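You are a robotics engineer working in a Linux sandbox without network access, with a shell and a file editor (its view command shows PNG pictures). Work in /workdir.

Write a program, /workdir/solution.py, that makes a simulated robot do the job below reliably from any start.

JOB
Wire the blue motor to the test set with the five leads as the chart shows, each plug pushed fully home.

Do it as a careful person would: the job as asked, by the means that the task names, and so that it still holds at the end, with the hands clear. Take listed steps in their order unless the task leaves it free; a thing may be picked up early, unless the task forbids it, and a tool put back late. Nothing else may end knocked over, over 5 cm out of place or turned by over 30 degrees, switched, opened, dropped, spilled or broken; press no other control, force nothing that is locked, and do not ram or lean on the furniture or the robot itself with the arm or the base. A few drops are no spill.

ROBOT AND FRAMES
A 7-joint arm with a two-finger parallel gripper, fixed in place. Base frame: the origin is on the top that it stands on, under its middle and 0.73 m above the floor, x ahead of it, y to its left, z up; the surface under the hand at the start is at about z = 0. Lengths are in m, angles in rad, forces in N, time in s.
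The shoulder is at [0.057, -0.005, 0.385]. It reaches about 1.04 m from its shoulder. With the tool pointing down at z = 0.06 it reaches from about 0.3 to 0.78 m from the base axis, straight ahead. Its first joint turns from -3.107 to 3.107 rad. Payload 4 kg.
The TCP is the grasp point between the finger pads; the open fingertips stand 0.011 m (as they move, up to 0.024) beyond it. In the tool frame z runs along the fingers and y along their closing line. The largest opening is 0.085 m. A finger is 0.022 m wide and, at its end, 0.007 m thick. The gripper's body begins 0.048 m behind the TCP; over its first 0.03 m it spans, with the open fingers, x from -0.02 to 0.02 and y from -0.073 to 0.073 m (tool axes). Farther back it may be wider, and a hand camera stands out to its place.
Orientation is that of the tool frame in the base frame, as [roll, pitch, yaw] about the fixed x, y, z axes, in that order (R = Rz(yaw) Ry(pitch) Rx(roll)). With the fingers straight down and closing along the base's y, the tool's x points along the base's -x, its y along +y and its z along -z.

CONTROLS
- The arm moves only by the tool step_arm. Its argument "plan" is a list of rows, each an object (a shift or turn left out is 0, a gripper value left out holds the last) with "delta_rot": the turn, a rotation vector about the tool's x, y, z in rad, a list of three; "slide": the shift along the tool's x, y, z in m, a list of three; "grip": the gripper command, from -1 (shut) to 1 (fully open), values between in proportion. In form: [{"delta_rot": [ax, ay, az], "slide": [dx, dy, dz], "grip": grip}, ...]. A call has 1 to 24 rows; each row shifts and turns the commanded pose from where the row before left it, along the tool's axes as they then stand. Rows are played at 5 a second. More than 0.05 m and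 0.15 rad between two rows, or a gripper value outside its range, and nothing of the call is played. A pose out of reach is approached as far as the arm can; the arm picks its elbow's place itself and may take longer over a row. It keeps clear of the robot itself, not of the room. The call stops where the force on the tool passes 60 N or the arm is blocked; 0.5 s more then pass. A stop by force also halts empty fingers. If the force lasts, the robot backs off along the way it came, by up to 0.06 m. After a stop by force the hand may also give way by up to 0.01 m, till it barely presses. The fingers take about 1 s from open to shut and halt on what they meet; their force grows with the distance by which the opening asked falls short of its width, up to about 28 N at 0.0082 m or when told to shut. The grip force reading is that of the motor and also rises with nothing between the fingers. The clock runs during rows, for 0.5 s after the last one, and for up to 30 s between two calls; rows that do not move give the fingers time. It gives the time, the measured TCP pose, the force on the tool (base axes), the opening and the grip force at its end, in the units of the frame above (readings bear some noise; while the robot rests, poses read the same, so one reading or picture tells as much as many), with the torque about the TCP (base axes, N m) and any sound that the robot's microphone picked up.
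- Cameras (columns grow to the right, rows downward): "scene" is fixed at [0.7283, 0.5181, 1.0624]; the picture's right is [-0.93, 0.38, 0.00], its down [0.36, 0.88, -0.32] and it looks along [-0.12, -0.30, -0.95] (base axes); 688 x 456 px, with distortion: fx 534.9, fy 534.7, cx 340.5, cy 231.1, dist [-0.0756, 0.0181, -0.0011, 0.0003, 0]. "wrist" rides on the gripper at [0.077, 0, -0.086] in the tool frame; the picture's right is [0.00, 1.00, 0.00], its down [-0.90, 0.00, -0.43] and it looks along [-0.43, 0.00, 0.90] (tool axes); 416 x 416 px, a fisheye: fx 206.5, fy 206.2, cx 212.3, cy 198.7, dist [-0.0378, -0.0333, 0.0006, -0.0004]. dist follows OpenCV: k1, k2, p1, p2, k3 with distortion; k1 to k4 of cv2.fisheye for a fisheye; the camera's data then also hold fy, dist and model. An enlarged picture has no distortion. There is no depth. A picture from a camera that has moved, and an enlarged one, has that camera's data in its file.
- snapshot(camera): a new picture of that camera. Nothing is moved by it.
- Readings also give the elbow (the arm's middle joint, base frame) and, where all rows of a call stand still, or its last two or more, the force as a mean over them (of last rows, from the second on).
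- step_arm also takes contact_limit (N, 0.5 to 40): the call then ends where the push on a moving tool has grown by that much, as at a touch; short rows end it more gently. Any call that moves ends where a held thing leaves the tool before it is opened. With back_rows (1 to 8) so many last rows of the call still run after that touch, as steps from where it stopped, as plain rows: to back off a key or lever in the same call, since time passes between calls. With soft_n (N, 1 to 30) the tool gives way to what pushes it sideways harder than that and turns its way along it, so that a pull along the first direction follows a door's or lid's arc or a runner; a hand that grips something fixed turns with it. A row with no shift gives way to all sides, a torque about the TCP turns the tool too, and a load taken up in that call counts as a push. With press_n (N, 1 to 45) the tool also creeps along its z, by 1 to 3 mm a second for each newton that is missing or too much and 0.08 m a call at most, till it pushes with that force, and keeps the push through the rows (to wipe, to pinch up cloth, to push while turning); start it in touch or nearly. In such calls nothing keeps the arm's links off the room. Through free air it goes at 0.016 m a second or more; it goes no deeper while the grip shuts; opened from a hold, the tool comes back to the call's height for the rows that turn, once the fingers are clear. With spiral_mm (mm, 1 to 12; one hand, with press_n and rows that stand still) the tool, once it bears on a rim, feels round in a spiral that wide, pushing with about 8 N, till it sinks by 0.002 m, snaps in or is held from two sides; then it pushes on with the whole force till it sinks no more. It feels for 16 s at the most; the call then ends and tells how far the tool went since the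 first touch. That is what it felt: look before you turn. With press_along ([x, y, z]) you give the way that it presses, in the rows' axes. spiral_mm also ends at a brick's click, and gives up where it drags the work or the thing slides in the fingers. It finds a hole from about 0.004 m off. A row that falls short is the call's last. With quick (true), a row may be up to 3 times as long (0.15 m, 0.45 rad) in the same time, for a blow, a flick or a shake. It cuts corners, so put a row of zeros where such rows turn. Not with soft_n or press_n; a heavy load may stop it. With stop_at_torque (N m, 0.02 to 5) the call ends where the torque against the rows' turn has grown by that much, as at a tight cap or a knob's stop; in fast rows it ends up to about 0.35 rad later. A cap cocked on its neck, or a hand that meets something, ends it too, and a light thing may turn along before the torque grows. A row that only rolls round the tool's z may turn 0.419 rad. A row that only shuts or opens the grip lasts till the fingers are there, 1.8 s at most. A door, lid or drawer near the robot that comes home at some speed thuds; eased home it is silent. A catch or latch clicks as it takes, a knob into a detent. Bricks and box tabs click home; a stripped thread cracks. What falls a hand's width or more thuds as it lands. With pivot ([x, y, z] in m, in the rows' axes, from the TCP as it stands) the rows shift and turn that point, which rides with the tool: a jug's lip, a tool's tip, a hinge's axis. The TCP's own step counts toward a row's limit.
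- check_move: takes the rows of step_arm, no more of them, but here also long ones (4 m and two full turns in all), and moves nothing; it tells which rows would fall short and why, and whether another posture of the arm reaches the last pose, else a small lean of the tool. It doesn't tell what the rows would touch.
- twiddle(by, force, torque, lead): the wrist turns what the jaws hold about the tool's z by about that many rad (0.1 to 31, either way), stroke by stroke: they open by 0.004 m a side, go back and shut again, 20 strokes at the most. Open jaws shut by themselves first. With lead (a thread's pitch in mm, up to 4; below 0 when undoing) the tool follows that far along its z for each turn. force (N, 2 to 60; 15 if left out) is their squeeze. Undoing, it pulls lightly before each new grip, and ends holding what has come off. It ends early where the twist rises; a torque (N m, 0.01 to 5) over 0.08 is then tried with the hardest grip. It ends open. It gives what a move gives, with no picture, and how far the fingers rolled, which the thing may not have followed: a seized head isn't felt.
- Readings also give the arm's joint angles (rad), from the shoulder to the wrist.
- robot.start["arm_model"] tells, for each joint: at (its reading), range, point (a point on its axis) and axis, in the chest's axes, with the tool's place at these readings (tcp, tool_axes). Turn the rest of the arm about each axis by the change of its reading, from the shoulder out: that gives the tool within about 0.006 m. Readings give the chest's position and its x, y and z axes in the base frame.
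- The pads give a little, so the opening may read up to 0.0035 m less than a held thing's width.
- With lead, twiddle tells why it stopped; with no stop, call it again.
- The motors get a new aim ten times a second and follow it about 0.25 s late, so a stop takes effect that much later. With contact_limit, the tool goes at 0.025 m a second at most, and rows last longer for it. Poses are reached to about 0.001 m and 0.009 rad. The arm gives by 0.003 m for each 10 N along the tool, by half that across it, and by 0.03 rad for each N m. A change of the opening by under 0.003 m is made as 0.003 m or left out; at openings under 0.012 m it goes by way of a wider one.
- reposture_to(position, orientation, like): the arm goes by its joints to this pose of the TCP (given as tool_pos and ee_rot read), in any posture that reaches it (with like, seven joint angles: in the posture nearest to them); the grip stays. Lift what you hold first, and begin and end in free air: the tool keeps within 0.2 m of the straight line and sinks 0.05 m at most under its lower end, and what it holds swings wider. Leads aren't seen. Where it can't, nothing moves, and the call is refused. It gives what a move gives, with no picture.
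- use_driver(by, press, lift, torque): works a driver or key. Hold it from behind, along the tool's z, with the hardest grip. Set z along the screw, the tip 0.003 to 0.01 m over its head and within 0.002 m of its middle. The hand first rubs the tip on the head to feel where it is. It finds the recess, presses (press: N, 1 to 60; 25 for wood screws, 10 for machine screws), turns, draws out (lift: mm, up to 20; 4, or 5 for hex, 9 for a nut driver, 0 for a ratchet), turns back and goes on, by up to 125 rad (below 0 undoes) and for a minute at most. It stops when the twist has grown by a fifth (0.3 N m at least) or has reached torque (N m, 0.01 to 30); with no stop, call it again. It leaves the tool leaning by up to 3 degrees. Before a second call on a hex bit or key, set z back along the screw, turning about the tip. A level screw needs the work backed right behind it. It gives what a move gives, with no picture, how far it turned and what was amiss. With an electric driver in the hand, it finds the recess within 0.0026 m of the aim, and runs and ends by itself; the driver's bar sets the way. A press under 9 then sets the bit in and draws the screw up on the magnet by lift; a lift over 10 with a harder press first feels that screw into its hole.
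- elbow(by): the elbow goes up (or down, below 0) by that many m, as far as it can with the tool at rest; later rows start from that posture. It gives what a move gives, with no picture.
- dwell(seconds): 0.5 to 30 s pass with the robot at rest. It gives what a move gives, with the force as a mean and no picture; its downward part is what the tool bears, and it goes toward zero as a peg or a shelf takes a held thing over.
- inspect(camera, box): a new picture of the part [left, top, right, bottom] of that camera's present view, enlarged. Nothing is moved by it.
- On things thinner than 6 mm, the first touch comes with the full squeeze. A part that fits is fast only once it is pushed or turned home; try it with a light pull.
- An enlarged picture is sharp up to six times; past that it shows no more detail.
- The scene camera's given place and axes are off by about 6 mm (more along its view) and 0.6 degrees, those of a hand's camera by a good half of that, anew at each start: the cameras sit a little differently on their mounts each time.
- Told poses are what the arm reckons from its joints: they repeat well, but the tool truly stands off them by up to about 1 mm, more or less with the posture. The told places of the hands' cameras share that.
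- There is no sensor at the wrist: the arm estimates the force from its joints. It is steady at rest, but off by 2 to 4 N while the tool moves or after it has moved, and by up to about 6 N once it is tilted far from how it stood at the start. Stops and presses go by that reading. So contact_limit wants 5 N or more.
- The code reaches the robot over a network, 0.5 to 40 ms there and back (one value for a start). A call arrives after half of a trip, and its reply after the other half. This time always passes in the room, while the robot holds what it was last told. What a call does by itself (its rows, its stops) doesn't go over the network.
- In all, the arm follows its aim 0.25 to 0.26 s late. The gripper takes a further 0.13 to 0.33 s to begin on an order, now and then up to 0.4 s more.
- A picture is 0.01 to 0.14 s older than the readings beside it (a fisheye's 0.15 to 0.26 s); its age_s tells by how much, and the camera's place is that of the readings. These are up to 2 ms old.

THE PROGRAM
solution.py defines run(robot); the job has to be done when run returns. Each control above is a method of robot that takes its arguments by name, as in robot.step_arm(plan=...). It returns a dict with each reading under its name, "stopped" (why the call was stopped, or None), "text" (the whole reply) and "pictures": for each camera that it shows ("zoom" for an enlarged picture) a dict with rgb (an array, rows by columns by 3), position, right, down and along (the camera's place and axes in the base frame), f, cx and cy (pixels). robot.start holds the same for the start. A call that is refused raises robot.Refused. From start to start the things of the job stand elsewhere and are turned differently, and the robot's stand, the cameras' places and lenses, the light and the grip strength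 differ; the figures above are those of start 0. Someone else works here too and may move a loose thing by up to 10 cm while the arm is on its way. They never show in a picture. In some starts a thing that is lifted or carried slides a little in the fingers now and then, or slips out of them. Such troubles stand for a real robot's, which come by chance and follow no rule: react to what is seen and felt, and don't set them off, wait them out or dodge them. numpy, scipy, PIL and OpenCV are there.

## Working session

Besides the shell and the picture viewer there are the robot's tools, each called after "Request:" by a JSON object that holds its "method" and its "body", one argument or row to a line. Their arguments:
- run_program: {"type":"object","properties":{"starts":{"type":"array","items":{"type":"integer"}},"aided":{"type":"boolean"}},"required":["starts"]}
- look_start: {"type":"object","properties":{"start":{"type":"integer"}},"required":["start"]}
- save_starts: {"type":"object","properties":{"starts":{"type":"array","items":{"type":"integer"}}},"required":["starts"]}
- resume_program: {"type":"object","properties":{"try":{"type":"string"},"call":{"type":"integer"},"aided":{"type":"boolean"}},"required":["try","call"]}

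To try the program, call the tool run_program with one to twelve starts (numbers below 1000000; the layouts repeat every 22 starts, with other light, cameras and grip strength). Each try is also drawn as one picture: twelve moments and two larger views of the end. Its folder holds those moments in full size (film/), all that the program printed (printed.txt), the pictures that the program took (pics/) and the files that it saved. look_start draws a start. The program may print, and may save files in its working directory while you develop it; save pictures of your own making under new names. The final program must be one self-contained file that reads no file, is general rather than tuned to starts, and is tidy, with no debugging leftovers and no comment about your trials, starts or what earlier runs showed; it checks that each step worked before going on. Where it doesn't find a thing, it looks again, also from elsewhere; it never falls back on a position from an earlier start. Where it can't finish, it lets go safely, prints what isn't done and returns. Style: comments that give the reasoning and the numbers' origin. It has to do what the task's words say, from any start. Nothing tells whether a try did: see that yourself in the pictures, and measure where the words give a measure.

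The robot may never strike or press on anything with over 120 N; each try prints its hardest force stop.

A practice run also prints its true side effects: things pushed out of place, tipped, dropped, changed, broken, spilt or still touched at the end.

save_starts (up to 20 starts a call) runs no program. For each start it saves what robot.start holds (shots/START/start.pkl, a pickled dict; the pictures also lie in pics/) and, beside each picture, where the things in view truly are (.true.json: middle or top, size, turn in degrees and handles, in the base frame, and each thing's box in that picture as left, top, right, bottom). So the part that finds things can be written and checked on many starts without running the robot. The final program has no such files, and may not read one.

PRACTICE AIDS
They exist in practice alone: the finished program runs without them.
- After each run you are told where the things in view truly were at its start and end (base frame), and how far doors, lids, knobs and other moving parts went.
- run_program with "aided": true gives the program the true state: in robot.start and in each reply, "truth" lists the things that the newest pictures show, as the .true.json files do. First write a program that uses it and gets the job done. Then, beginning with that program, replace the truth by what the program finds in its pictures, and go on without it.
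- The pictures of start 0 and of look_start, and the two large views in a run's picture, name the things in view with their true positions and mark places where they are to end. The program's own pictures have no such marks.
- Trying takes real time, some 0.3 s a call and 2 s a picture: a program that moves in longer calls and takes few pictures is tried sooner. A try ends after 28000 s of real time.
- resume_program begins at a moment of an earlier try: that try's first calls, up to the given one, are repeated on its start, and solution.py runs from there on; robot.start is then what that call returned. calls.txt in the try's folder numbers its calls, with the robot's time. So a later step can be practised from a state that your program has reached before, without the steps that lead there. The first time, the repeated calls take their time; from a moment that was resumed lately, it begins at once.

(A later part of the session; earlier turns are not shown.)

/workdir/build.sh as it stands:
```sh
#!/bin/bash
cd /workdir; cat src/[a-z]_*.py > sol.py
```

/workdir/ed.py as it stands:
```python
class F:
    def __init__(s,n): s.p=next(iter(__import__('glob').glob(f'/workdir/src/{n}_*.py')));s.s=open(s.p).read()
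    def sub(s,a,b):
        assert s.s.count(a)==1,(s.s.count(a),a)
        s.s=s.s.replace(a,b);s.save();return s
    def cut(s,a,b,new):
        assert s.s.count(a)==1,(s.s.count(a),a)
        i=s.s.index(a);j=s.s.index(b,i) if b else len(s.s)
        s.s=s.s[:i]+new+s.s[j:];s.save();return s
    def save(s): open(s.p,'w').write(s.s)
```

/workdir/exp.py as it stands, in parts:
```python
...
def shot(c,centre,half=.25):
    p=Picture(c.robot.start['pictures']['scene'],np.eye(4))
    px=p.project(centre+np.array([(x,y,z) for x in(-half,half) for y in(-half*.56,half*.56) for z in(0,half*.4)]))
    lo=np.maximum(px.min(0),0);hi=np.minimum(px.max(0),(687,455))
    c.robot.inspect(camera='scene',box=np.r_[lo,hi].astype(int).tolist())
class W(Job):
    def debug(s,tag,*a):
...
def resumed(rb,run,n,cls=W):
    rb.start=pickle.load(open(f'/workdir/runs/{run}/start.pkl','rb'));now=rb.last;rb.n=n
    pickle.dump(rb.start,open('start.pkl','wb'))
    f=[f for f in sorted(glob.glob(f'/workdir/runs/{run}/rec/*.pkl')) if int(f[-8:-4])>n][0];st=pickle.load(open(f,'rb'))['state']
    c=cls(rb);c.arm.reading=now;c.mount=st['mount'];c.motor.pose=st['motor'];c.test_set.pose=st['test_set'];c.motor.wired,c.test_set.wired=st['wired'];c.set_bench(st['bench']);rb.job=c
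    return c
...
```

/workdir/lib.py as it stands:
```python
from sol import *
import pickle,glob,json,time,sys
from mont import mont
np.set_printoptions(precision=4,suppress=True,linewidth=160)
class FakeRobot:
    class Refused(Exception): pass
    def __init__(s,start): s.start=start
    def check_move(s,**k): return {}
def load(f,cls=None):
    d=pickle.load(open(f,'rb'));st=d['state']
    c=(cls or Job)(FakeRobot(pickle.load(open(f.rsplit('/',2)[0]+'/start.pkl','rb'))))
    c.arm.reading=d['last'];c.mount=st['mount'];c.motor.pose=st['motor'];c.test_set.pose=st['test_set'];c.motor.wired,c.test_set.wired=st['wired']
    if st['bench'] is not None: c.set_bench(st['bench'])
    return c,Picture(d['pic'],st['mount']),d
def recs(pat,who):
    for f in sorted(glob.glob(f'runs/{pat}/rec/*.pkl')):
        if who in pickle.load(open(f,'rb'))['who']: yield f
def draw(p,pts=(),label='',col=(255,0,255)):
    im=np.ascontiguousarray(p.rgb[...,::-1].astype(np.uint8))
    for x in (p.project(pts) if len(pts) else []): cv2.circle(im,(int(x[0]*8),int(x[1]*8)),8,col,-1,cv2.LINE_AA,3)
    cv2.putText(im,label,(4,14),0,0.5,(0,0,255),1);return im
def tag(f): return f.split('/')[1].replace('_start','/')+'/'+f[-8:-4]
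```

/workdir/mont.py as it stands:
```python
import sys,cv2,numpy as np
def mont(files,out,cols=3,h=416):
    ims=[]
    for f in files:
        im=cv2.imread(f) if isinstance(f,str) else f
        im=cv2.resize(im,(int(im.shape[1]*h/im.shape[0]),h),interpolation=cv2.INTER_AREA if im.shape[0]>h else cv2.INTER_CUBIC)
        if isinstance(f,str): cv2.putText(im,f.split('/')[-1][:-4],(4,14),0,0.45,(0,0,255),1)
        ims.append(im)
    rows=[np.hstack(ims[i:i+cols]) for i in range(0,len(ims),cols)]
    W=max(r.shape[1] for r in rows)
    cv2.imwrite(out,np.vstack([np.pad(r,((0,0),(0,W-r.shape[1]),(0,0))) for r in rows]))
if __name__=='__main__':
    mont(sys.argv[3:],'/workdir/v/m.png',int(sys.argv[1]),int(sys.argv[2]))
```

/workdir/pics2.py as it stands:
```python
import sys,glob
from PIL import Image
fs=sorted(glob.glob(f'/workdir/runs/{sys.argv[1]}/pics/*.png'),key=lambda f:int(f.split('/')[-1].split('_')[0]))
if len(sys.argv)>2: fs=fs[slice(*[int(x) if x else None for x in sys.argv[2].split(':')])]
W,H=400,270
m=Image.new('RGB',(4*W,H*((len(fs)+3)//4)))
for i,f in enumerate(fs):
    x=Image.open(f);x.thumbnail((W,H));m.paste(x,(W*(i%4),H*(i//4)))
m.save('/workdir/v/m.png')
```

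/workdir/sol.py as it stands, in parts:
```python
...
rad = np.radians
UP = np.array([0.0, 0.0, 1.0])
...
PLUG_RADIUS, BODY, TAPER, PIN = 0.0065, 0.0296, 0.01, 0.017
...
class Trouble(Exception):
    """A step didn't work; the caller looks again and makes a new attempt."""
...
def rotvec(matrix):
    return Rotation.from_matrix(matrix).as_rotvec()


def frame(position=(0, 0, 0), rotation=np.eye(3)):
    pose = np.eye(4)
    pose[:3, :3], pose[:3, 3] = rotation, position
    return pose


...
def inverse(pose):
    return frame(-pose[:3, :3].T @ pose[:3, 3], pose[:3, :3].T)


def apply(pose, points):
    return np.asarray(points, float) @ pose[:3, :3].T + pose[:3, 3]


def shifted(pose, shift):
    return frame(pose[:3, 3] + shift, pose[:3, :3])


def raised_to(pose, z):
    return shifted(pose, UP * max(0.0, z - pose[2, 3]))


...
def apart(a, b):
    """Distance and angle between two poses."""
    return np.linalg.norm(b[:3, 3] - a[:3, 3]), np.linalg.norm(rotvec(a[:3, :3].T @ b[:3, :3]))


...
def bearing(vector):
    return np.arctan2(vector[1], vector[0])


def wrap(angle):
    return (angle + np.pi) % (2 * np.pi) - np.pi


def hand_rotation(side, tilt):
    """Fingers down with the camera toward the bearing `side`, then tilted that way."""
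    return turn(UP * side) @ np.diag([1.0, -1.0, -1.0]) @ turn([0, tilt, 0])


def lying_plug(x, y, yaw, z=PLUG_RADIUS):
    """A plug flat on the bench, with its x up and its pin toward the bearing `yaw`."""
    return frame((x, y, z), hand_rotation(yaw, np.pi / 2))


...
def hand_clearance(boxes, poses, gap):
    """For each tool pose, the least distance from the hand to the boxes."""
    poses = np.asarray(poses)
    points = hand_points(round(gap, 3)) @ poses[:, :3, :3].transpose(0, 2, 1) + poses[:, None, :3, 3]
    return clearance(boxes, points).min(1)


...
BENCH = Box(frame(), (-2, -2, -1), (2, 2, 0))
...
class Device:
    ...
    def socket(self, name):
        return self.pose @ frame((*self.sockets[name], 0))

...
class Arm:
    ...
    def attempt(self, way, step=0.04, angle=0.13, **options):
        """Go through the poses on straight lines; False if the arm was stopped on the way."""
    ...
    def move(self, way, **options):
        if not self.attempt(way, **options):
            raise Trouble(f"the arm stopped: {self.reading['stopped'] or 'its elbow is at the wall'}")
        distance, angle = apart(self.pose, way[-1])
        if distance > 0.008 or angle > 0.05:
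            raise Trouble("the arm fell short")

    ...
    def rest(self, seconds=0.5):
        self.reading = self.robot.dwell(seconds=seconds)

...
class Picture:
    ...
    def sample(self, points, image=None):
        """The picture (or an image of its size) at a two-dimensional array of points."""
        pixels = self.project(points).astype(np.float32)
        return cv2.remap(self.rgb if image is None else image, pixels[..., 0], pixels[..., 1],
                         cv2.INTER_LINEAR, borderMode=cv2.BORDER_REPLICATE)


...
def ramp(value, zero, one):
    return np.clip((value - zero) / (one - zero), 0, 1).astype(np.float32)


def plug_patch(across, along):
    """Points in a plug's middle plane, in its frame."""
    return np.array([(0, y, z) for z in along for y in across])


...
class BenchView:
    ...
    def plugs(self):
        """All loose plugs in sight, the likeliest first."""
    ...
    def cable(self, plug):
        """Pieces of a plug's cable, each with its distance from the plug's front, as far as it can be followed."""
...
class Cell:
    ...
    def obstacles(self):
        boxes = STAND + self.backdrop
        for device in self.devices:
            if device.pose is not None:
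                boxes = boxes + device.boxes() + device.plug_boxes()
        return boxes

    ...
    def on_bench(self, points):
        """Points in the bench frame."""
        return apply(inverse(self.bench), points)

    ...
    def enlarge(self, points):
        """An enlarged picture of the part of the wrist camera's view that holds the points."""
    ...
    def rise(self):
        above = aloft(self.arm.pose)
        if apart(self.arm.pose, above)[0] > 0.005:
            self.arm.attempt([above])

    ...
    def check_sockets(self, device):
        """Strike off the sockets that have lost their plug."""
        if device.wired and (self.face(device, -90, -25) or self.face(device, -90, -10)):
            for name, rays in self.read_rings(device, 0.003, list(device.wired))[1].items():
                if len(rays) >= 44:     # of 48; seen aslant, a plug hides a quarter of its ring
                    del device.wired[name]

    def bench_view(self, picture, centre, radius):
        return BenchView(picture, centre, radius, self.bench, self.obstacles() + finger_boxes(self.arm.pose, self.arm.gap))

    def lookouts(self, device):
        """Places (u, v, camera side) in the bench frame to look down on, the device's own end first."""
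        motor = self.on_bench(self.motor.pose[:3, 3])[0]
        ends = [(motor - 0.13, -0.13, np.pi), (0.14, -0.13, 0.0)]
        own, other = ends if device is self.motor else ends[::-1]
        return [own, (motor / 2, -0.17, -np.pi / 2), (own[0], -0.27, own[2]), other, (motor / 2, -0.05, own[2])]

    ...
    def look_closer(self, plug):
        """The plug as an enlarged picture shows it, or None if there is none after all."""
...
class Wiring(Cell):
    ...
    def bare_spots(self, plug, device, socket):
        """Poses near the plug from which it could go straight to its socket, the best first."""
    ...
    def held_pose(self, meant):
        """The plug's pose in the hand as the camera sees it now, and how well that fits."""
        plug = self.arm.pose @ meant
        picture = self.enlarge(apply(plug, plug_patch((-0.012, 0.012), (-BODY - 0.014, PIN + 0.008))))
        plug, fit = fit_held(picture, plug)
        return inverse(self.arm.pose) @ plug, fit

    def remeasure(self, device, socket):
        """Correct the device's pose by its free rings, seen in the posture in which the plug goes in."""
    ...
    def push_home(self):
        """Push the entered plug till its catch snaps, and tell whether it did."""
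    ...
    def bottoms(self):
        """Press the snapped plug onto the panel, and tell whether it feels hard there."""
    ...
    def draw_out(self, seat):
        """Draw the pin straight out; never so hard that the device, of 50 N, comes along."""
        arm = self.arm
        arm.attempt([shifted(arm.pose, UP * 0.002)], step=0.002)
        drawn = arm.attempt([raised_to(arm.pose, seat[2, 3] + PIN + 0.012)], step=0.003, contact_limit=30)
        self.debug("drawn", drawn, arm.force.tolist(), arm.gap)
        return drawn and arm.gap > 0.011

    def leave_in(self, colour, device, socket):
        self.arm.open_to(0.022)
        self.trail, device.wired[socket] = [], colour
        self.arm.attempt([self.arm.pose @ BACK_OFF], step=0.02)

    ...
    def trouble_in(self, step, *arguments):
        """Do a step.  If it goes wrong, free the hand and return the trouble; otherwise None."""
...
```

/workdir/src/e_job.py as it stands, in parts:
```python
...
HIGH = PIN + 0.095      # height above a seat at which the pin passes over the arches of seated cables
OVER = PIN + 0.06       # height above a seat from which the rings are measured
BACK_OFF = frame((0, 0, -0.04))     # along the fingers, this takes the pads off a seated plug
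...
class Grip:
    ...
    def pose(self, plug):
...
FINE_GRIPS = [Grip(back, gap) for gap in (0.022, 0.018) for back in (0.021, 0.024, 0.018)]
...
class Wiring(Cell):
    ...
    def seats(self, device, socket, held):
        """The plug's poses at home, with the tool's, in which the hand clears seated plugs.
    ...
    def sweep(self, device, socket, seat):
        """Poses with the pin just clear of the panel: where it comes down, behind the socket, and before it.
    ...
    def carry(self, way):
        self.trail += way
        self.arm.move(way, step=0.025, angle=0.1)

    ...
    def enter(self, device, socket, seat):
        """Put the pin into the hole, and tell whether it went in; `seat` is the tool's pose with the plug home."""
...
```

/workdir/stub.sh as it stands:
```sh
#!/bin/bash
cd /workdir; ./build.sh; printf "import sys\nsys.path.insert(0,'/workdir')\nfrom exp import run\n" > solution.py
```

View /workdir/v/m.png

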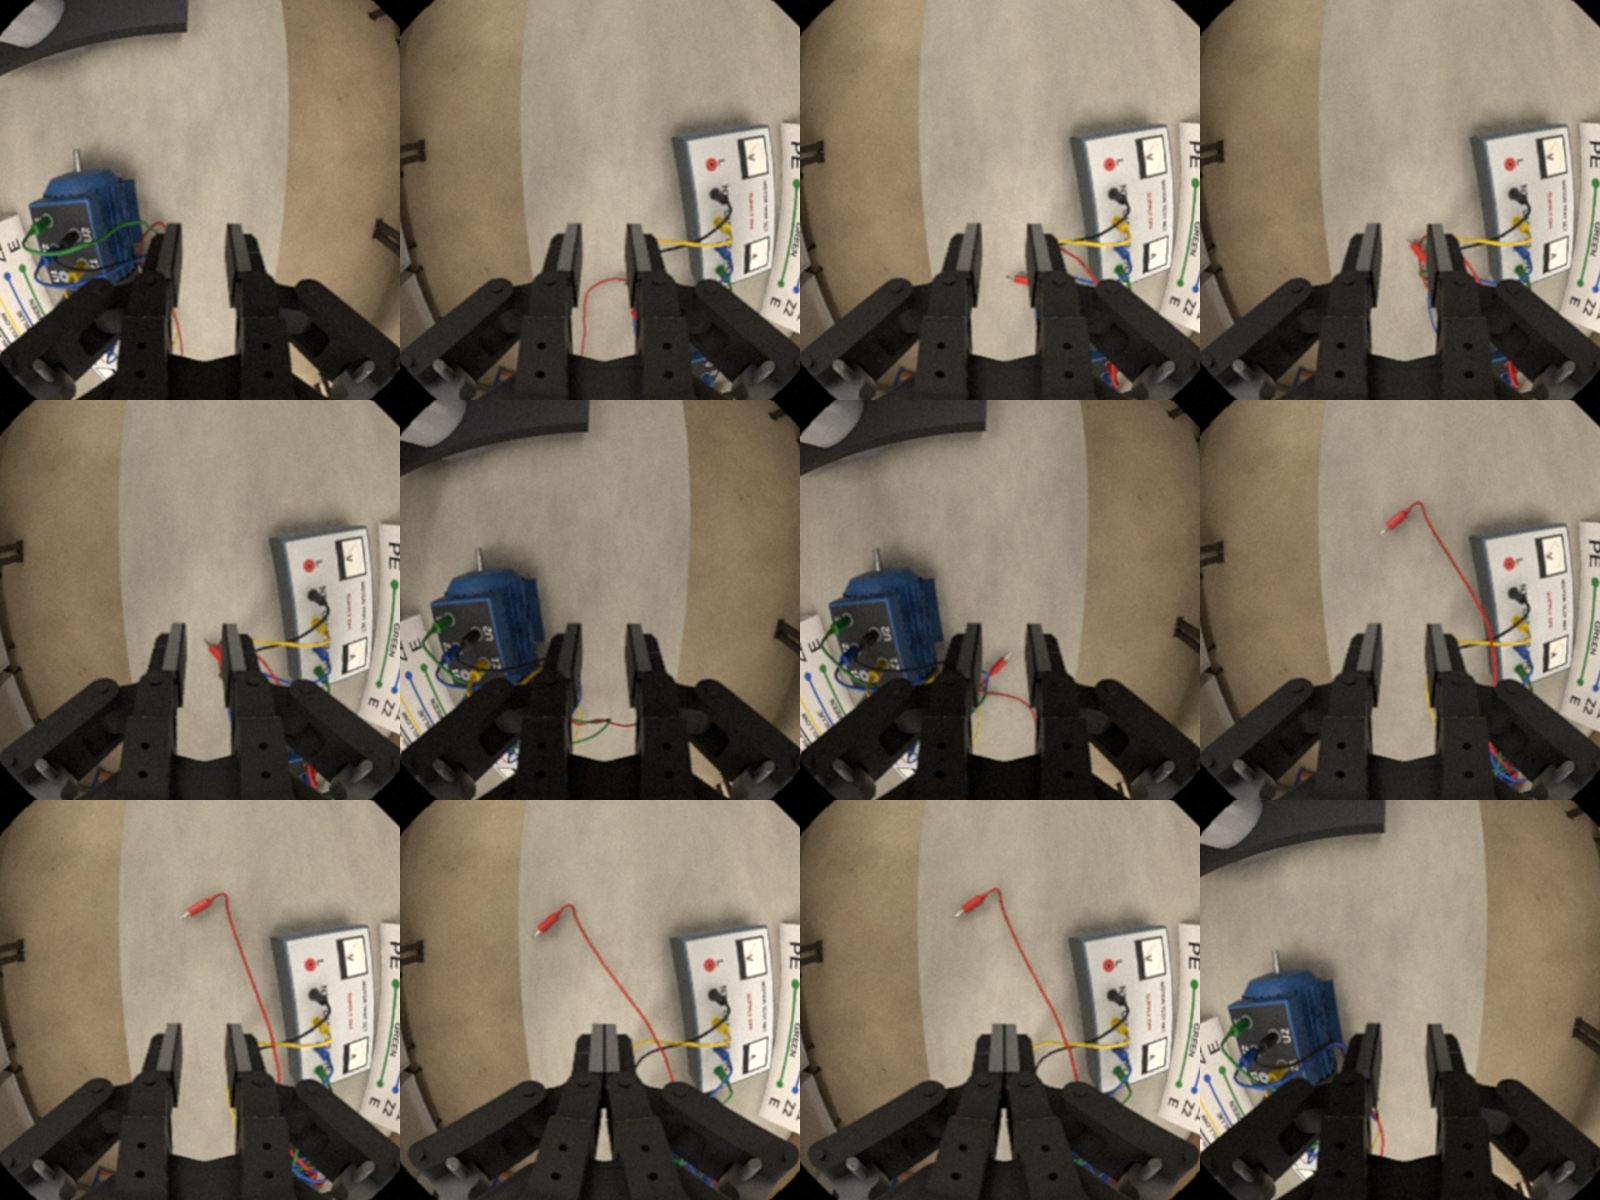

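```bash
cd /workdir; python - <<'E'
from ed import F
f=F('e')
f.cut('# The motor\'s cables arch past this socket','\n\nclass Grip','')
f.cut('    def sweep(self, device, socket, seat):','        for swing, rise in','''    def sweep(self, device, seat):
        """Poses with the pin just clear of the panel, from behind the socket to before it.

        Seated cables arch over their neighbours, and would get pinched under a plug that
        came straight down.  Coming from behind, the plug pushes them away to the front.
        """
        poses = [shifted(seat, UP * (PIN + 0.0015) + device.pose[:3, 1] * v) for v in (-0.025, -0.018, -0.01, 0, 0.009)]
        free = np.minimum(*(hand_clearance(self.obstacles(), [shifted(pose, UP * z) for pose in poses], 0.013)
                            for z in (0.0, OVER - PIN)))
        return [pose for pose, room in zip(poses, free) if room > 0.003] or poses[3:4]

    def run_in(self, device, seat):
        """The way to above a seat; the plug comes in from the front, trailing its cable."""
        front, behind = shifted(seat, UP * HIGH + device.pose[:3, 1] * 0.09), self.sweep(device, seat)[0]
        return [front, raised_to(behind, front[2, 3]), raised_to(behind, seat[2, 3] + OVER)]

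    def carries(self, lift, device, seat, held):
        """Ways that begin with the poses of the lift and end above a seat."""
        front, *rest = self.run_in(device, seat)
''')
f.sub('''            for carry in itertools.islice(self.carries(lift, self.run_in(device, socket, seat), held), 2):
                yield [start] + carry + [self.sweep(device, socket, seat)[0], seat, seat @ BACK_OFF], lean, carry''',
'''            for carry in itertools.islice(self.carries(lift, device, seat, held), 2):
                yield [start] + carry + [self.sweep(device, seat)[0], seat, seat @ BACK_OFF], lean, carry''')
f.sub('def enter(self, device, socket, seat):','def enter(self, device, seat):')
f.sub('arm, sweep = self.arm, self.sweep(device, socket, seat)','arm, sweep = self.arm, self.sweep(device, seat)')
f.sub('arm.attempt(sweep, step=0.005, contact_limit=8)','arm.attempt([sweep[0], sweep[-1]], step=0.005, contact_limit=8)')
f.sub('run_in = self.run_in(device, socket, seat)','run_in = self.run_in(device, seat)')
f.sub('self.enter(device, socket, seat)','self.enter(device, seat)')
f.cut('            # A cable that the pin has hooked drops','        device.may_have_moved = True\n        raise Trouble("the plug doesn','''            arm.move([raised_to(arm.pose, carry[-1][2, 3]), carry[-1]], step=0.02)
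''')
E
diff src/e_job.py src_ctx15/e_job.py | head -20
cat > res.py <<'E'
from exp import *
def go(rb):
    c=resumed(rb,'062_start52',678);arm=c.arm;M=c.motor.pose
    p0=lying_plug(0,0,0);meant=inverse(FINE_GRIPS[0].pose(p0))@p0
    best=min(((apart(c.run_in(c.motor,seat)[-1],arm.pose)[1],lean,seat) for lean,seat in c.seats(c.motor,'U1',meant)),key=lambda t:t[0])
    seat=best[2]
    at=lambda u,v,z:shifted(seat,M[:3,:3]@(u,v,z))
    def pics(): arm.rest();c.enlarge(apply(arm.pose@meant,plug_patch((-0.012,0.012),(-BODY-0.014,PIN+0.008))));shot(c,M[:3,3]+M[:3,:3]@(.03,0,.0),.12)
    low=PIN+.003
    for k,way in enumerate(([at(0,-.06,low),at(0,.009,low)],[at(0,-.025,HIGH+.03),at(0,-.07,HIGH+.03),at(0,-.07,low),at(0,.009,low)],[at(.04,-.025,OVER),at(.04,-.025,low),at(0,-.02,low),at(0,.009,low)],[at(0,-.025,low),at(0,.009,low)])):
        if k: arm.move([raised_to(arm.pose,seat[2,3]+HIGH),at(0,.11,HIGH),at(0,-.025,HIGH),at(0,-.025,OVER)],step=.025)
        pics()
        arm.move(way+[at(0,0,low)],step=.008);pics()
E
./stub.sh
```

```text
207,209c207
<         if view.shows_body(plug.colour, pose):
<             return pose
<         if not hidden(view.picture.pose[:3, 3], apply(plug.pose, [(0, 0, 0), (0, 0, -BODY)]), self.obstacles()).any():
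---
>         if not view.shows_body(plug.colour, pose):
211,212c209
<         self.debug("blind")
<         return plug.pose        # something hides it from here, so the look from aloft has to do
---
>         return pose
289c286
<     def holds(self, plug, sure_only=False):
---
>     def holds(self, plug):
306,307d302
<         if sure_only:
<             return
360,364c355,356
<     def take_aside(self, plug, device, socket, may_spring):
```

Request:
{"method": "resume_program", "body": {
  "try": "062_start52",
  "call": 678,
  "aided": true
}}

```text
start 52: the program ran to its end; ended at 1085 s after 39 calls; force stops 0; side effects: te red lead b is still touched; picture: runs/066_start52/film.png
truly, at the start (base frame, m): red test lead middle [0.519, 0.247, 0.003]; red plug middle [0.828, 0.26, 0.006], turned 86.0 degrees; red plug middle [0.212, 0.265, 0.007], turned 164.0 degrees; black test lead middle [0.538, 0.164, 0.003]; black plug middle [0.847, 0.159, 0.006], turned 82.0 degrees; black plug middle [0.229, 0.167, 0.006], turned 9.0 degrees; yellow test lead middle [0.603, 0.323, 0.002]; yellow plug middle [0.912, 0.314, 0.006], turned 61.0 degrees; yellow plug middle [0.293, 0.331, 0.006], turned 56.0 degrees; blue test lead middle [0.494, 0.182, 0.002]; blue plug middle [0.796, 0.215, 0.006], turned 94.0 degrees; blue plug middle [0.192, 0.136, 0.006], turned -80.0 degrees; green test lead middle [0.413, 0.256, 0.003]; green plug middle [0.717, 0.294, 0.006], turned 96.0 degrees; green plug middle [0.108, 0.235, 0.006], turned 94.0 degrees; wiring chart middle [0.605, -0.193, 0.133], turned -173.0 degrees
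truly, at the end (base frame, m): red test lead middle [0.534, 0.126, 0.112]; red plug middle [0.726, 0.1, 0.081], turned 134.0 degrees; red plug middle [0.418, 0.059, 0.172], turned 158.0 degrees; black test lead middle [0.506, 0.145, 0.088]; black plug middle [0.687, 0.091, 0.081], turned 103.0 degrees; black plug middle [0.358, 0.092, 0.149], turned -86.0 degrees; yellow test lead middle [0.526, 0.157, 0.088]; yellow plug middle [0.648, 0.081, 0.081], turned 74.0 degrees; yellow plug middle [0.396, 0.096, 0.149], turned -129.0 degrees; blue test lead middle [0.507, 0.141, 0.091]; blue plug middle [0.609, 0.072, 0.081], turned 118.0 degrees; blue plug middle [0.38, 0.058, 0.149], turned -131.0 degrees; green test lead middle [0.474, 0.126, 0.119]; green plug middle [0.57, 0.063, 0.081], turned 132.0 degrees; green plug middle [0.342, 0.055, 0.149], turned -85.0 degrees; blue motor middle [0.379, 0.075, 0.069], turned -175.0 degrees
```

```bash
cd /workdir; python pics2.py 066_start52
```

```text
(no output)
```

View /workdir/v/m.png

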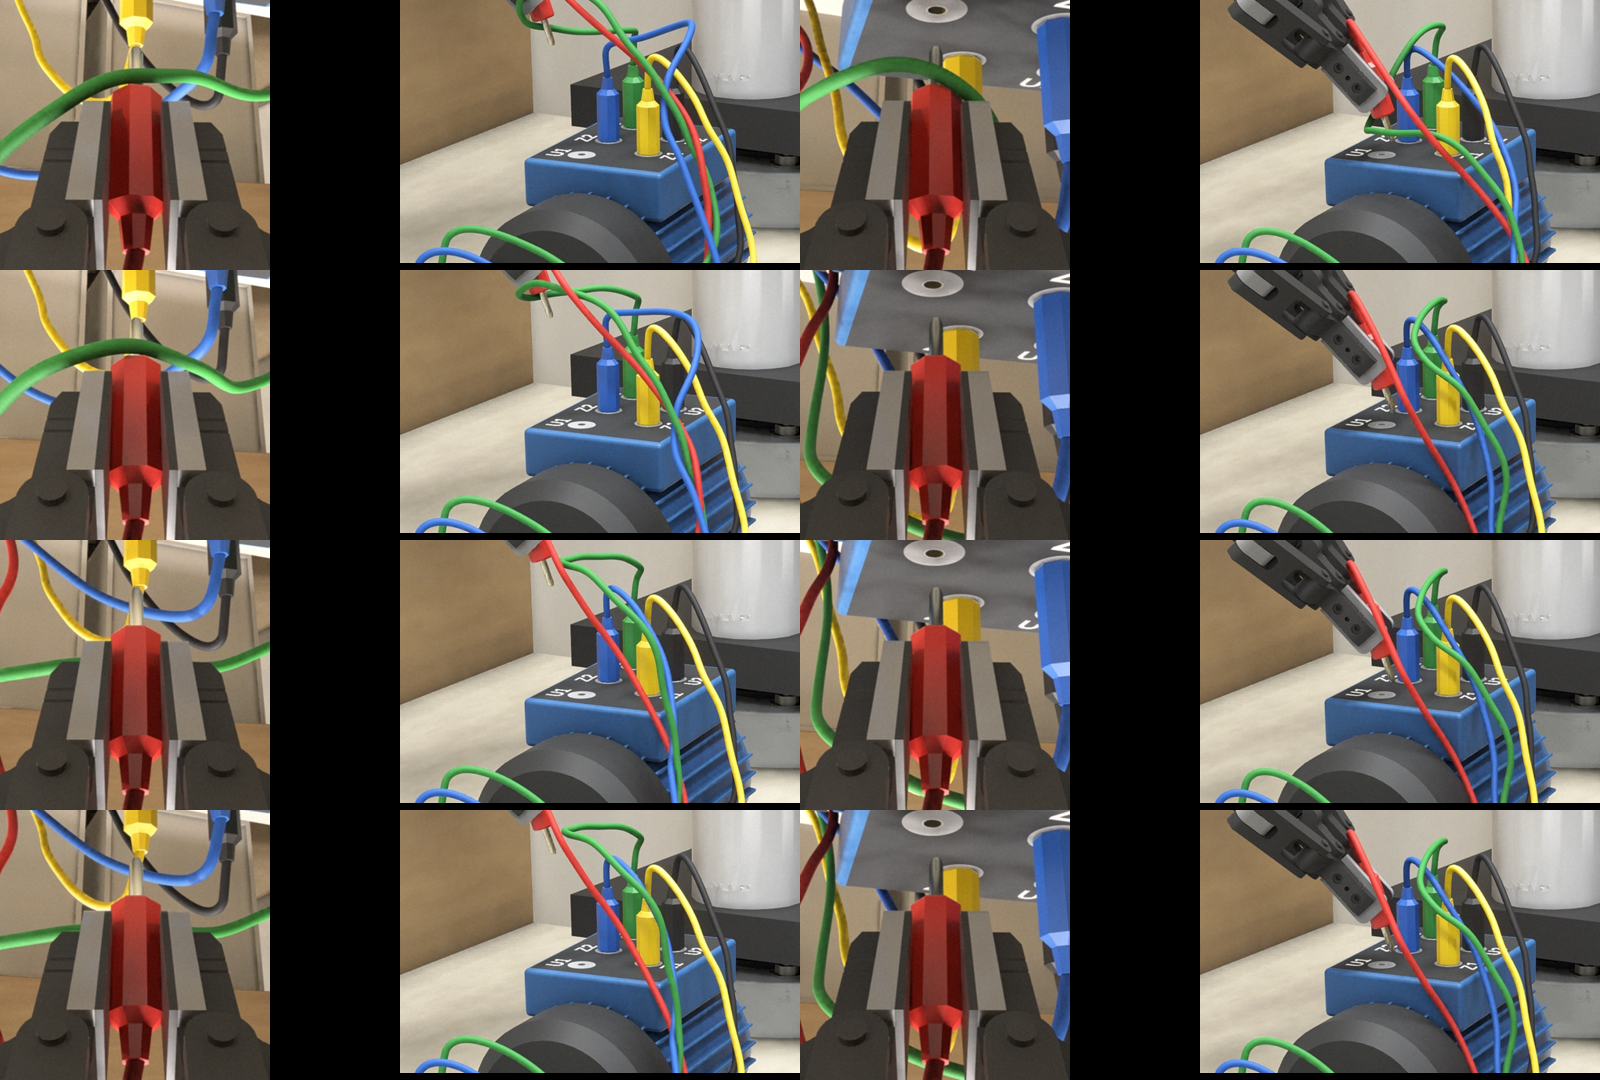

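```bash
cd /workdir; python - <<'E'
from ed import F
f=F('c')
f.sub('''def plug_patch(across, along):''','''def tint_of(logs):
    """Logarithms of red, green and blue as a complex number, whose angle is the hue."""
    red, green, blue = np.moveaxis(logs, -1, 0)
    return (2 * red - green - blue) / np.sqrt(6) + 1j * (green - blue) / np.sqrt(2)


def paints(tint):
    """For each coloured lead, how much the tints look like it."""
    return {colour: ramp(np.abs(tint) / strength, 0.25, 0.7) * ramp(np.abs(wrap(np.angle(tint) - rad(hue))), rad(32), rad(18))
            for colour, (hue, strength) in TINTS.items()}


def plug_patch(across, along):''')
f.cut('        red, green, blue = np.log((cv2.GaussianBlur','        width = 2 * round','''        logs = np.log((cv2.GaussianBlur(picture.rgb, (0, 0), 0.6) + 4) / (white + 4))
        tint = tint_of(logs)
        self.paint = paints(tint)
        # Black is told from shadow by being narrow: darker than all within 0.01 m of it.
        dark = -logs.mean(2) * ramp(np.abs(tint), 0.33, 0.2)
''')
f.sub('''class Plug:
''','''def is_draped(picture, plug, colour):
    """Whether another lead's cable hides 0.002 m of a held plug's pin from the camera."""
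    pin = apply(plug, plug_patch((-0.0012, 0.0, 0.0012), np.arange(0.0, PIN - 0.002, 0.0005))).reshape(-1, 3, 3)
    # What the bare pin mirrors of the leads comes to 0.25 at most.
    return any(np.convolve(paint.min(1), np.ones(4) / 4).max() > 0.45
               for other, paint in paints(tint_of(np.log(picture.sample(pin) + 4))).items() if other != colour)


class Plug:
''')
f=F('e')
f.sub('''BACK_OFF = frame''','''RUN_UP = 0.025          # how far behind its socket a plug comes down
BACK_OFF = frame''')
f.cut('    def sweep(self, device, seat):','    def run_in','''    def sweep(self, device, seat, run_up=RUN_UP):
        """Two poses with the pin just clear of the panel, behind the socket and before it.

        Seated cables arch over their neighbours, and would get pinched under a plug that
        came straight down.  Coming from behind, the plug pushes them away to the front.
        """
        def at(v, z=PIN + 0.0015):
            return shifted(seat, UP * z + device.pose[:3, 1] * v)

        def is_free(v):
            return hand_clearance(self.obstacles(), [at(v), at(v, OVER)], 0.013).min() > 0.003

        return [at([0.0, *itertools.takewhile(is_free, side)][-1]) for side in (-np.arange(0.01, run_up + 0.001, 0.0075), [0.009])]

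''')
f.sub('''        """The plug's pose in the hand as the camera sees it now, and how well that fits."""''','''        """The plug's pose in the hand as the camera sees it now, how well that fits, and the picture."""''')
f.sub("return inverse(self.arm.pose) @ plug, fit\n","return inverse(self.arm.pose) @ plug, fit, picture\n")
f.sub('def enter(self, device, seat):','def enter(self, device, seat, run_up):')
f.sub('arm, sweep = self.arm, self.sweep(device, seat)','arm, sweep = self.arm, self.sweep(device, seat, run_up)')
f.sub('arm.attempt([sweep[0], sweep[-1]], step=0.005, contact_limit=8)','arm.attempt(sweep, step=0.005, contact_limit=8)')
f.cut('    def wire(self, colour','    def hauls','''    def back_up(self, device, seat):
        """Go to where the plug comes down for another attempt, and return the run-up from there."""
        # At the motor, the plug's own cable can carry a tall arch back and drop it behind the pin.
        # That slips off if the plug goes higher, and comes down behind the terminal box.
        run_up, height = (0.07, HIGH + 0.03) if device is self.motor else (RUN_UP, OVER)
        over = raised_to(self.sweep(device, seat, run_up)[0], seat[2, 3] + OVER)
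        self.arm.move([raised_to(pose, seat[2, 3] + height) for pose in (self.arm.pose, over)] + [over], step=0.02)
        return run_up

    def wire(self, colour, device, socket, meant, lean, carry):
        """Take the plug in the hand to its socket and push it home; `meant` is its pose in the hand."""
        arm, run_up = self.arm, RUN_UP
        home = frame(rotation=hand_rotation(lean, 0))
        self.carry(carry)
        arm.rest()
        held, fit, picture = self.held_pose(meant)
        if is_draped(picture, arm.pose @ held, colour):
            pass
''')
E
grep -n "held_pose" src/*.py
```

```text
src/e_job.py:354:            slip = (inverse(meant) @ self.held_pose(meant)[0])[2, 3]
src/e_job.py:440:    def held_pose(self, meant):
src/e_job.py:538:        held, fit, picture = self.held_pose(meant)
```

```bash
cd /workdir; python - <<'E'
from ed import F
f=F('e')
f.cut('    def wire(self, colour','    def hauls','''    def wire(self, colour, device, socket, meant, lean, carry):
        """Take the plug in the hand to its socket and push it home; `meant` is its pose in the hand."""
        arm, run_up, leaning = self.arm, RUN_UP, frame(rotation=hand_rotation(lean, 0))
        self.carry(carry)
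        for attempt in range(3):
            if attempt:
                run_up = self.back_up(device, device.socket(socket) @ leaning @ inverse(meant))
            arm.rest()
            self.remeasure(device, socket)
            held, fit, picture = self.held_pose(meant)
            self.debug("over", round(np.degrees(rotvec((inverse(meant) @ held)[:3, :3])[1]), 1), round(fit, 1), meant, held)
            if not attempt and is_draped(picture, arm.pose @ held, colour):
                self.debug("draped")
                continue
            # The hand makes up for the plug's swing, so that the pin goes in upright.
            seat = device.socket(socket) @ leaning @ inverse(held)
            # A plug with all its rims in sight fits by 4 or more.
            if fit < 2.5 or apart(meant, held)[1] > rad(15) or hand_clearance(self.obstacles(), [seat], 0.013).min() < -0.001:
                raise Trouble("the plug has slid in the fingers")
            arm.sounds = ""
            # If it feels soft time after time, it is the device that gives.
            is_home = self.enter(device, seat, run_up) and self.push_home() and (self.bottoms() or attempt == 2)
            if is_home or not self.draw_out(seat):
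                self.leave_in(colour, device, socket)
                if not is_home:     # either its catch holds it after all, or it has slipped out of the fingers
                    self.check_sockets(device)
                return
        arm.move([raised_to(arm.pose, carry[-1][2, 3]), carry[-1]], step=0.02)
        device.may_have_moved = True
        raise Trouble("the plug doesn't go home")

''')
E
./stub.sh; cat > drape_eval2.py <<'E'
from lib import *
R=pickle.load(open('v/drape.pkl','rb'))
print([(tag(f),cur) for f,cur,over,plug,fit in R if is_draped(load(f)[1],plug,cur.split()[0])])
E
python drape_eval2.py; cat t7.py | head -40
cat > res.py <<'E'
from exp import *
def go(rb):
    c=resumed(rb,'062_start52',678);arm=c.arm
    p0=lying_plug(0,0,0);meant=inverse(FINE_GRIPS[0].pose(p0))@p0
    best=min(((apart(c.run_in(c.motor,seat)[-1],arm.pose)[1],lean,seat) for lean,seat in c.seats(c.motor,'U1',meant)),key=lambda t:t[0])
    carry=c.run_in(c.motor,best[2]);c.carry=lambda way:None
    c.trouble_in(c.wire,'red',c.motor,'U1',meant,best[1],carry)
    c.check_sockets(c.motor);c.rise()
E
```

```text
[('056/206/0129', 'black test set'), ('056/74/0658', 'red motor'), ('062/145/0979', 'red motor'), ('062/79/0945', 'red motor'), ('062/8/0635', 'red motor'), ('063/52/0717', 'red motor')]
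from lib import *
def state(run,n,colour):
    fs=[f for f in sorted(glob.glob(f'runs/{run}/rec/*.pkl')) if int(f[-8:-4])>=n]
    c,p,d=load(fs[0]);assert 'overlook' in d['who'],d['who']
    u,v,_=c.lookouts(c.motor)[0];centre=apply(c.bench,(u,v,0))
    c.overview=c.bench_view(p,centre,.36);c.loose=c.overview.plugs()
    plug=min((x for x in c.loose if x.colour==colour),key=lambda x:np.linalg.norm(x.middle-centre))
    f=next(f for f in fs if 'look_closer' in pickle.load(open(f,'rb'))['who'])
    c2,p2,d2=load(f);c.arm.reading=d2['last'];c.enlarge=lambda pts:p2
    seen=c.look_closer(plug);c.loose=[o for o in c.loose if o is not plug];c.look_along=lambda plug:[]
    return c,seen
if __name__=='__main__':
  for run,n,colour,sock in (('061_start13',849,'green','E'),('061_start13',949,'green','E'),('061_start35',497,'black','U2'),('061_start35',584,'black','U2')):
    c,plug=state(run,n,colour);B=c.obstacles()+[BENCH]
    print(run,n,plug.pose[:3,3].round(3),np.degrees(plug.yaw).round())
    spots=list(itertools.islice(c.bare_spots(plug,c.motor,sock),4))
    print([(s[:2,3].round(2).tolist(),np.degrees(bearing(s[:3,2])).round()) for s in spots])
    for hold in itertools.islice(c.holds(plug),12):
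        grip,piece,back=hold;r=[]
        for spot in spots:
            down,way=c.descent(grip,piece.pose)[0],c.way_aside(grip,piece,back,spot)
            if not way: r.append(None);continue
            li=down+way+c.pivot(grip,spot)
            r.append([round(float(x),2) for x in (c.arm.best_merit(down+way,B),max([c.arm.best_merit(li+rt[0],B) for rt in list(c.routes(FINE_GRIPS[0],spot,c.motor,sock))[:3]]))])
        print('  ',grip.back,round(np.degrees(grip.tilt)),round(np.degrees(grip.roll)),grip.flip,piece is plug,r)
```

Request:
{"method": "resume_program", "body": {
  "try": "062_start52",
  "call": 678,
  "aided": true
}}

```text
start 52: the program ran to its end; ended at 1087 s after 37 calls; force stops 0; side effects: none; picture: runs/067_start52/film.png
truly, at the start (base frame, m): red test lead middle [0.519, 0.247, 0.003]; red plug middle [0.828, 0.26, 0.006], turned 86.0 degrees; red plug middle [0.212, 0.265, 0.007], turned 164.0 degrees; black test lead middle [0.538, 0.164, 0.003]; black plug middle [0.847, 0.159, 0.006], turned 82.0 degrees; black plug middle [0.229, 0.167, 0.006], turned 9.0 degrees; yellow test lead middle [0.603, 0.323, 0.002]; yellow plug middle [0.912, 0.314, 0.006], turned 61.0 degrees; yellow plug middle [0.293, 0.331, 0.006], turned 56.0 degrees; blue test lead middle [0.494, 0.182, 0.002]; blue plug middle [0.796, 0.215, 0.006], turned 94.0 degrees; blue plug middle [0.192, 0.136, 0.006], turned -80.0 degrees; green test lead middle [0.413, 0.256, 0.003]; green plug middle [0.717, 0.294, 0.006], turned 96.0 degrees; green plug middle [0.108, 0.235, 0.006], turned 94.0 degrees; wiring chart middle [0.605, -0.193, 0.133], turned -173.0 degrees
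truly, at the end (base frame, m): red test lead middle [0.535, 0.137, 0.103]; red plug middle [0.726, 0.1, 0.081], turned 134.0 degrees; red plug middle [0.418, 0.061, 0.149], turned 153.0 degrees; black test lead middle [0.506, 0.145, 0.089]; black plug middle [0.687, 0.091, 0.081], turned 103.0 degrees; black plug middle [0.358, 0.092, 0.149], turned -86.0 degrees; yellow test lead middle [0.524, 0.158, 0.089]; yellow plug middle [0.648, 0.081, 0.081], turned 74.0 degrees; yellow plug middle [0.396, 0.096, 0.149], turned -129.0 degrees; blue test lead middle [0.504, 0.142, 0.091]; blue plug middle [0.609, 0.072, 0.081], turned 118.0 degrees; blue plug middle [0.38, 0.058, 0.149], turned -131.0 degrees; green test lead middle [0.471, 0.128, 0.115]; green plug middle [0.57, 0.063, 0.081], turned 132.0 degrees; green plug middle [0.342, 0.055, 0.149], turned -86.0 degrees; blue motor middle [0.379, 0.075, 0.069], turned -175.0 degrees
```

```bash
cd /workdir; grep DBG runs/067_start52/log.txt; python pics2.py 067_start52
```

```text
DBG rings ['U1'] [ 1.1 -1.8 -0. ]
DBG over -13.3 4.6 [-2.1  0.3 -2.5]
DBG hop 5.8
DBG push False -4.9
DBG circle False -5.3 [-5.9, 1.2, 24.2]
DBG circle False -5.9 [-6.3, 1.8, 27.9]
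DBG circle False -7.3 [-6.6, 1.7, 33.4]
DBG drawn True [0.0, 1.2, -1.1] 0.0132
DBG rings ['U1'] [-0.1 -0.1  0.2]
DBG over -14.4 4.4 [-2.3  0.4 -4. ]
DBG hop 2.9
DBG hop 6.4
DBG push True -12.5
DBG pressed 167.4 19 1
DBG pressed 167.4 4 1
DBG ===== END 10 t 1087.5 real 165
```

View /workdir/v/m.png

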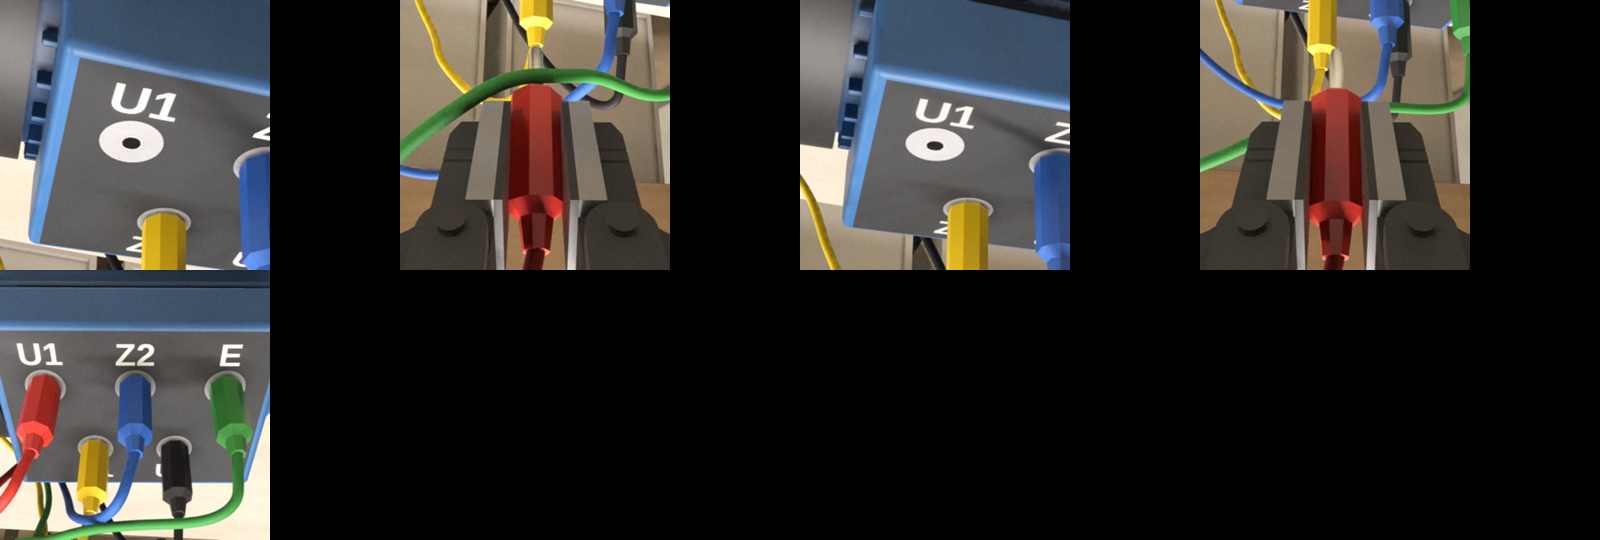

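```bash
cd /workdir; cat > drape_eval2.py <<'E'
from lib import *
R=pickle.load(open('v/drape.pkl','rb'));S=[]
for f,cur,over,plug,fit in R:
    c,p,d=load(f);colour=cur.split()[0]
    pin=apply(plug,plug_patch((-0.0012,0.0,0.0012),np.arange(0.0,PIN-0.002,0.0005))).reshape(-1,3,3)
    pads=apply(plug,plug_patch((-0.011,-0.009,0.009,0.011),np.linspace(-0.025,-0.01,6)))[None]
    grey=np.median(p.sample(pads)[0],axis=0)
    sc={k:np.convolve(v.min(1),np.ones(4)/4).max() for k,v in paints(tint_of(np.log((p.sample(pin)+4)/(grey+4)))).items() if k!=colour}
    k=max(sc,key=sc.get);S.append((round(float(sc[k]),2),k,tag(f)))
for s in sorted(S)[::-1][:18]: print(s)
E
python drape_eval2.py
```

```text
(1.0, 'green', '063/52/0717')
(1.0, 'green', '063/52/0699')
(1.0, 'green', '063/52/0681')
(1.0, 'green', '062/79/0945')
(1.0, 'green', '062/145/0979')
(1.0, 'green', '056/74/0658')
(1.0, 'blue', '062/8/0635')
(0.97, 'green', '062/52/0681')
(0.56, 'yellow', '056/206/0129')
(0.5, 'green', '062/8/0649')
(0.0, 'yellow', '062/96/0680')
(0.0, 'yellow', '062/96/0632')
(0.0, 'yellow', '062/96/0615')
(0.0, 'yellow', '062/96/0555')
(0.0, 'yellow', '062/8/0699')
(0.0, 'yellow', '062/8/0570')
(0.0, 'yellow', '062/79/0896')
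(0.0, 'yellow', '062/74/0767')
```

```bash
cd /workdir; python - <<'E'
from ed import F
f=F('c')
f.cut('def is_draped','class Plug:','''def is_draped(picture, plug, colour):
    """Whether another lead's cable hides a held plug's pin from the camera, over 0.002 m or so."""
    pin = apply(plug, plug_patch((-0.0012, 0.0, 0.0012), np.arange(0.0, PIN - 0.002, 0.0005))).reshape(-1, 3, 3)
    # The pads are grey, so they tell the colour cast.
    pads = apply(plug, plug_patch((-0.011, -0.009, 0.009, 0.011), np.linspace(-0.025, -0.01, 6)))
    grey = np.median(picture.sample(pads[None])[0], axis=0)
    return any(np.convolve(paint.min(1), np.ones(4) / 4).max() > 0.3
               for other, paint in paints(tint_of(np.log((picture.sample(pin) + 4) / (grey + 4)))).items() if other != colour)


''')
f=F('e')
f.sub('''    def bare_spots(self, plug, device, socket):
        """Poses near the plug from which it could go straight to its socket, the best first."""
        way_out = bearing(self.bench[:3, 0]) + (np.pi if device is self.motor else 0)
''','''    def bare_spots(self, plug, device, socket, way_out):
        """Poses near the plug, pointing about that way, from which it could go straight to its socket; the best first."""
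''')
f.sub('''        spots = list(itertools.islice(self.bare_spots(plug, device, socket), 4))
''','''        way_out = bearing(self.bench[:3, 0]) + (np.pi if device is self.motor else 0)
        spots = list(itertools.islice(self.bare_spots(plug, device, socket, way_out), 4))
''')
E
./build.sh; cat > t9.py <<'E'
from lib import *
def state(run,n,colour):
    fs=[f for f in sorted(glob.glob(f'runs/{run}/rec/*.pkl')) if int(f[-8:-4])>=n]
    c,p,d=load(fs[0]);assert 'overlook' in d['who'],d['who']
    u,v,_=c.lookouts(c.test_set)[0];centre=apply(c.bench,(u,v,0))
    c.overview=c.bench_view(p,centre,.36);c.loose=c.overview.plugs()
    plug=min((x for x in c.loose if x.colour==colour),key=lambda x:np.linalg.norm(x.middle-centre))
    f=next(f for f in fs if 'look_closer' in pickle.load(open(f,'rb'))['who'])
    c2,p2,d2=load(f);c.arm.reading=d2['last'];c.enlarge=lambda pts:p2
    seen=c.look_closer(plug);c.loose=[o for o in c.loose if o is not plug];c.look_along=lambda plug:[]
    return c,seen
for n in (1240,1393):
    c,plug=state('065_start52',n,'red');B=c.obstacles()+[BENCH];t=time.time()
    print(n,plug.pose[:3,3].round(3),np.degrees(plug.yaw).round(),np.degrees(bearing(c.bench[:3,0])).round(),c.on_bench(plug.middle).round(2))
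    spots=list(itertools.islice(c.bare_spots(plug,c.test_set,'L',plug.yaw),3))
    print([(s[:2,3].round(2).tolist(),c.on_bench(s[:3,3]).round(2).tolist(),np.degrees(bearing(s[:3,2])).round()) for s in spots],time.time()-t)
E
timeout 500 python t9.py
```

```text
1240 [0.767 0.256 0.007] 130.0 -0.0 [ 0.15 -0.12  0.01]
[] 40.93360114097595Traceback (most recent call last):
  File "/workdir/t9.py", line 13, in <module>
    c,plug=state('065_start52',n,'red');B=c.obstacles()+[BENCH];t=time.time()
           ~~~~~^^^^^^^^^^^^^^^^^^^^^^^
  File "/workdir/t9.py", line 7, in state
    plug=min((x for x in c.loose if x.colour==colour),key=lambda x:np.linalg.norm(x.middle-centre))
ValueError: min() iterable argument is empty
```

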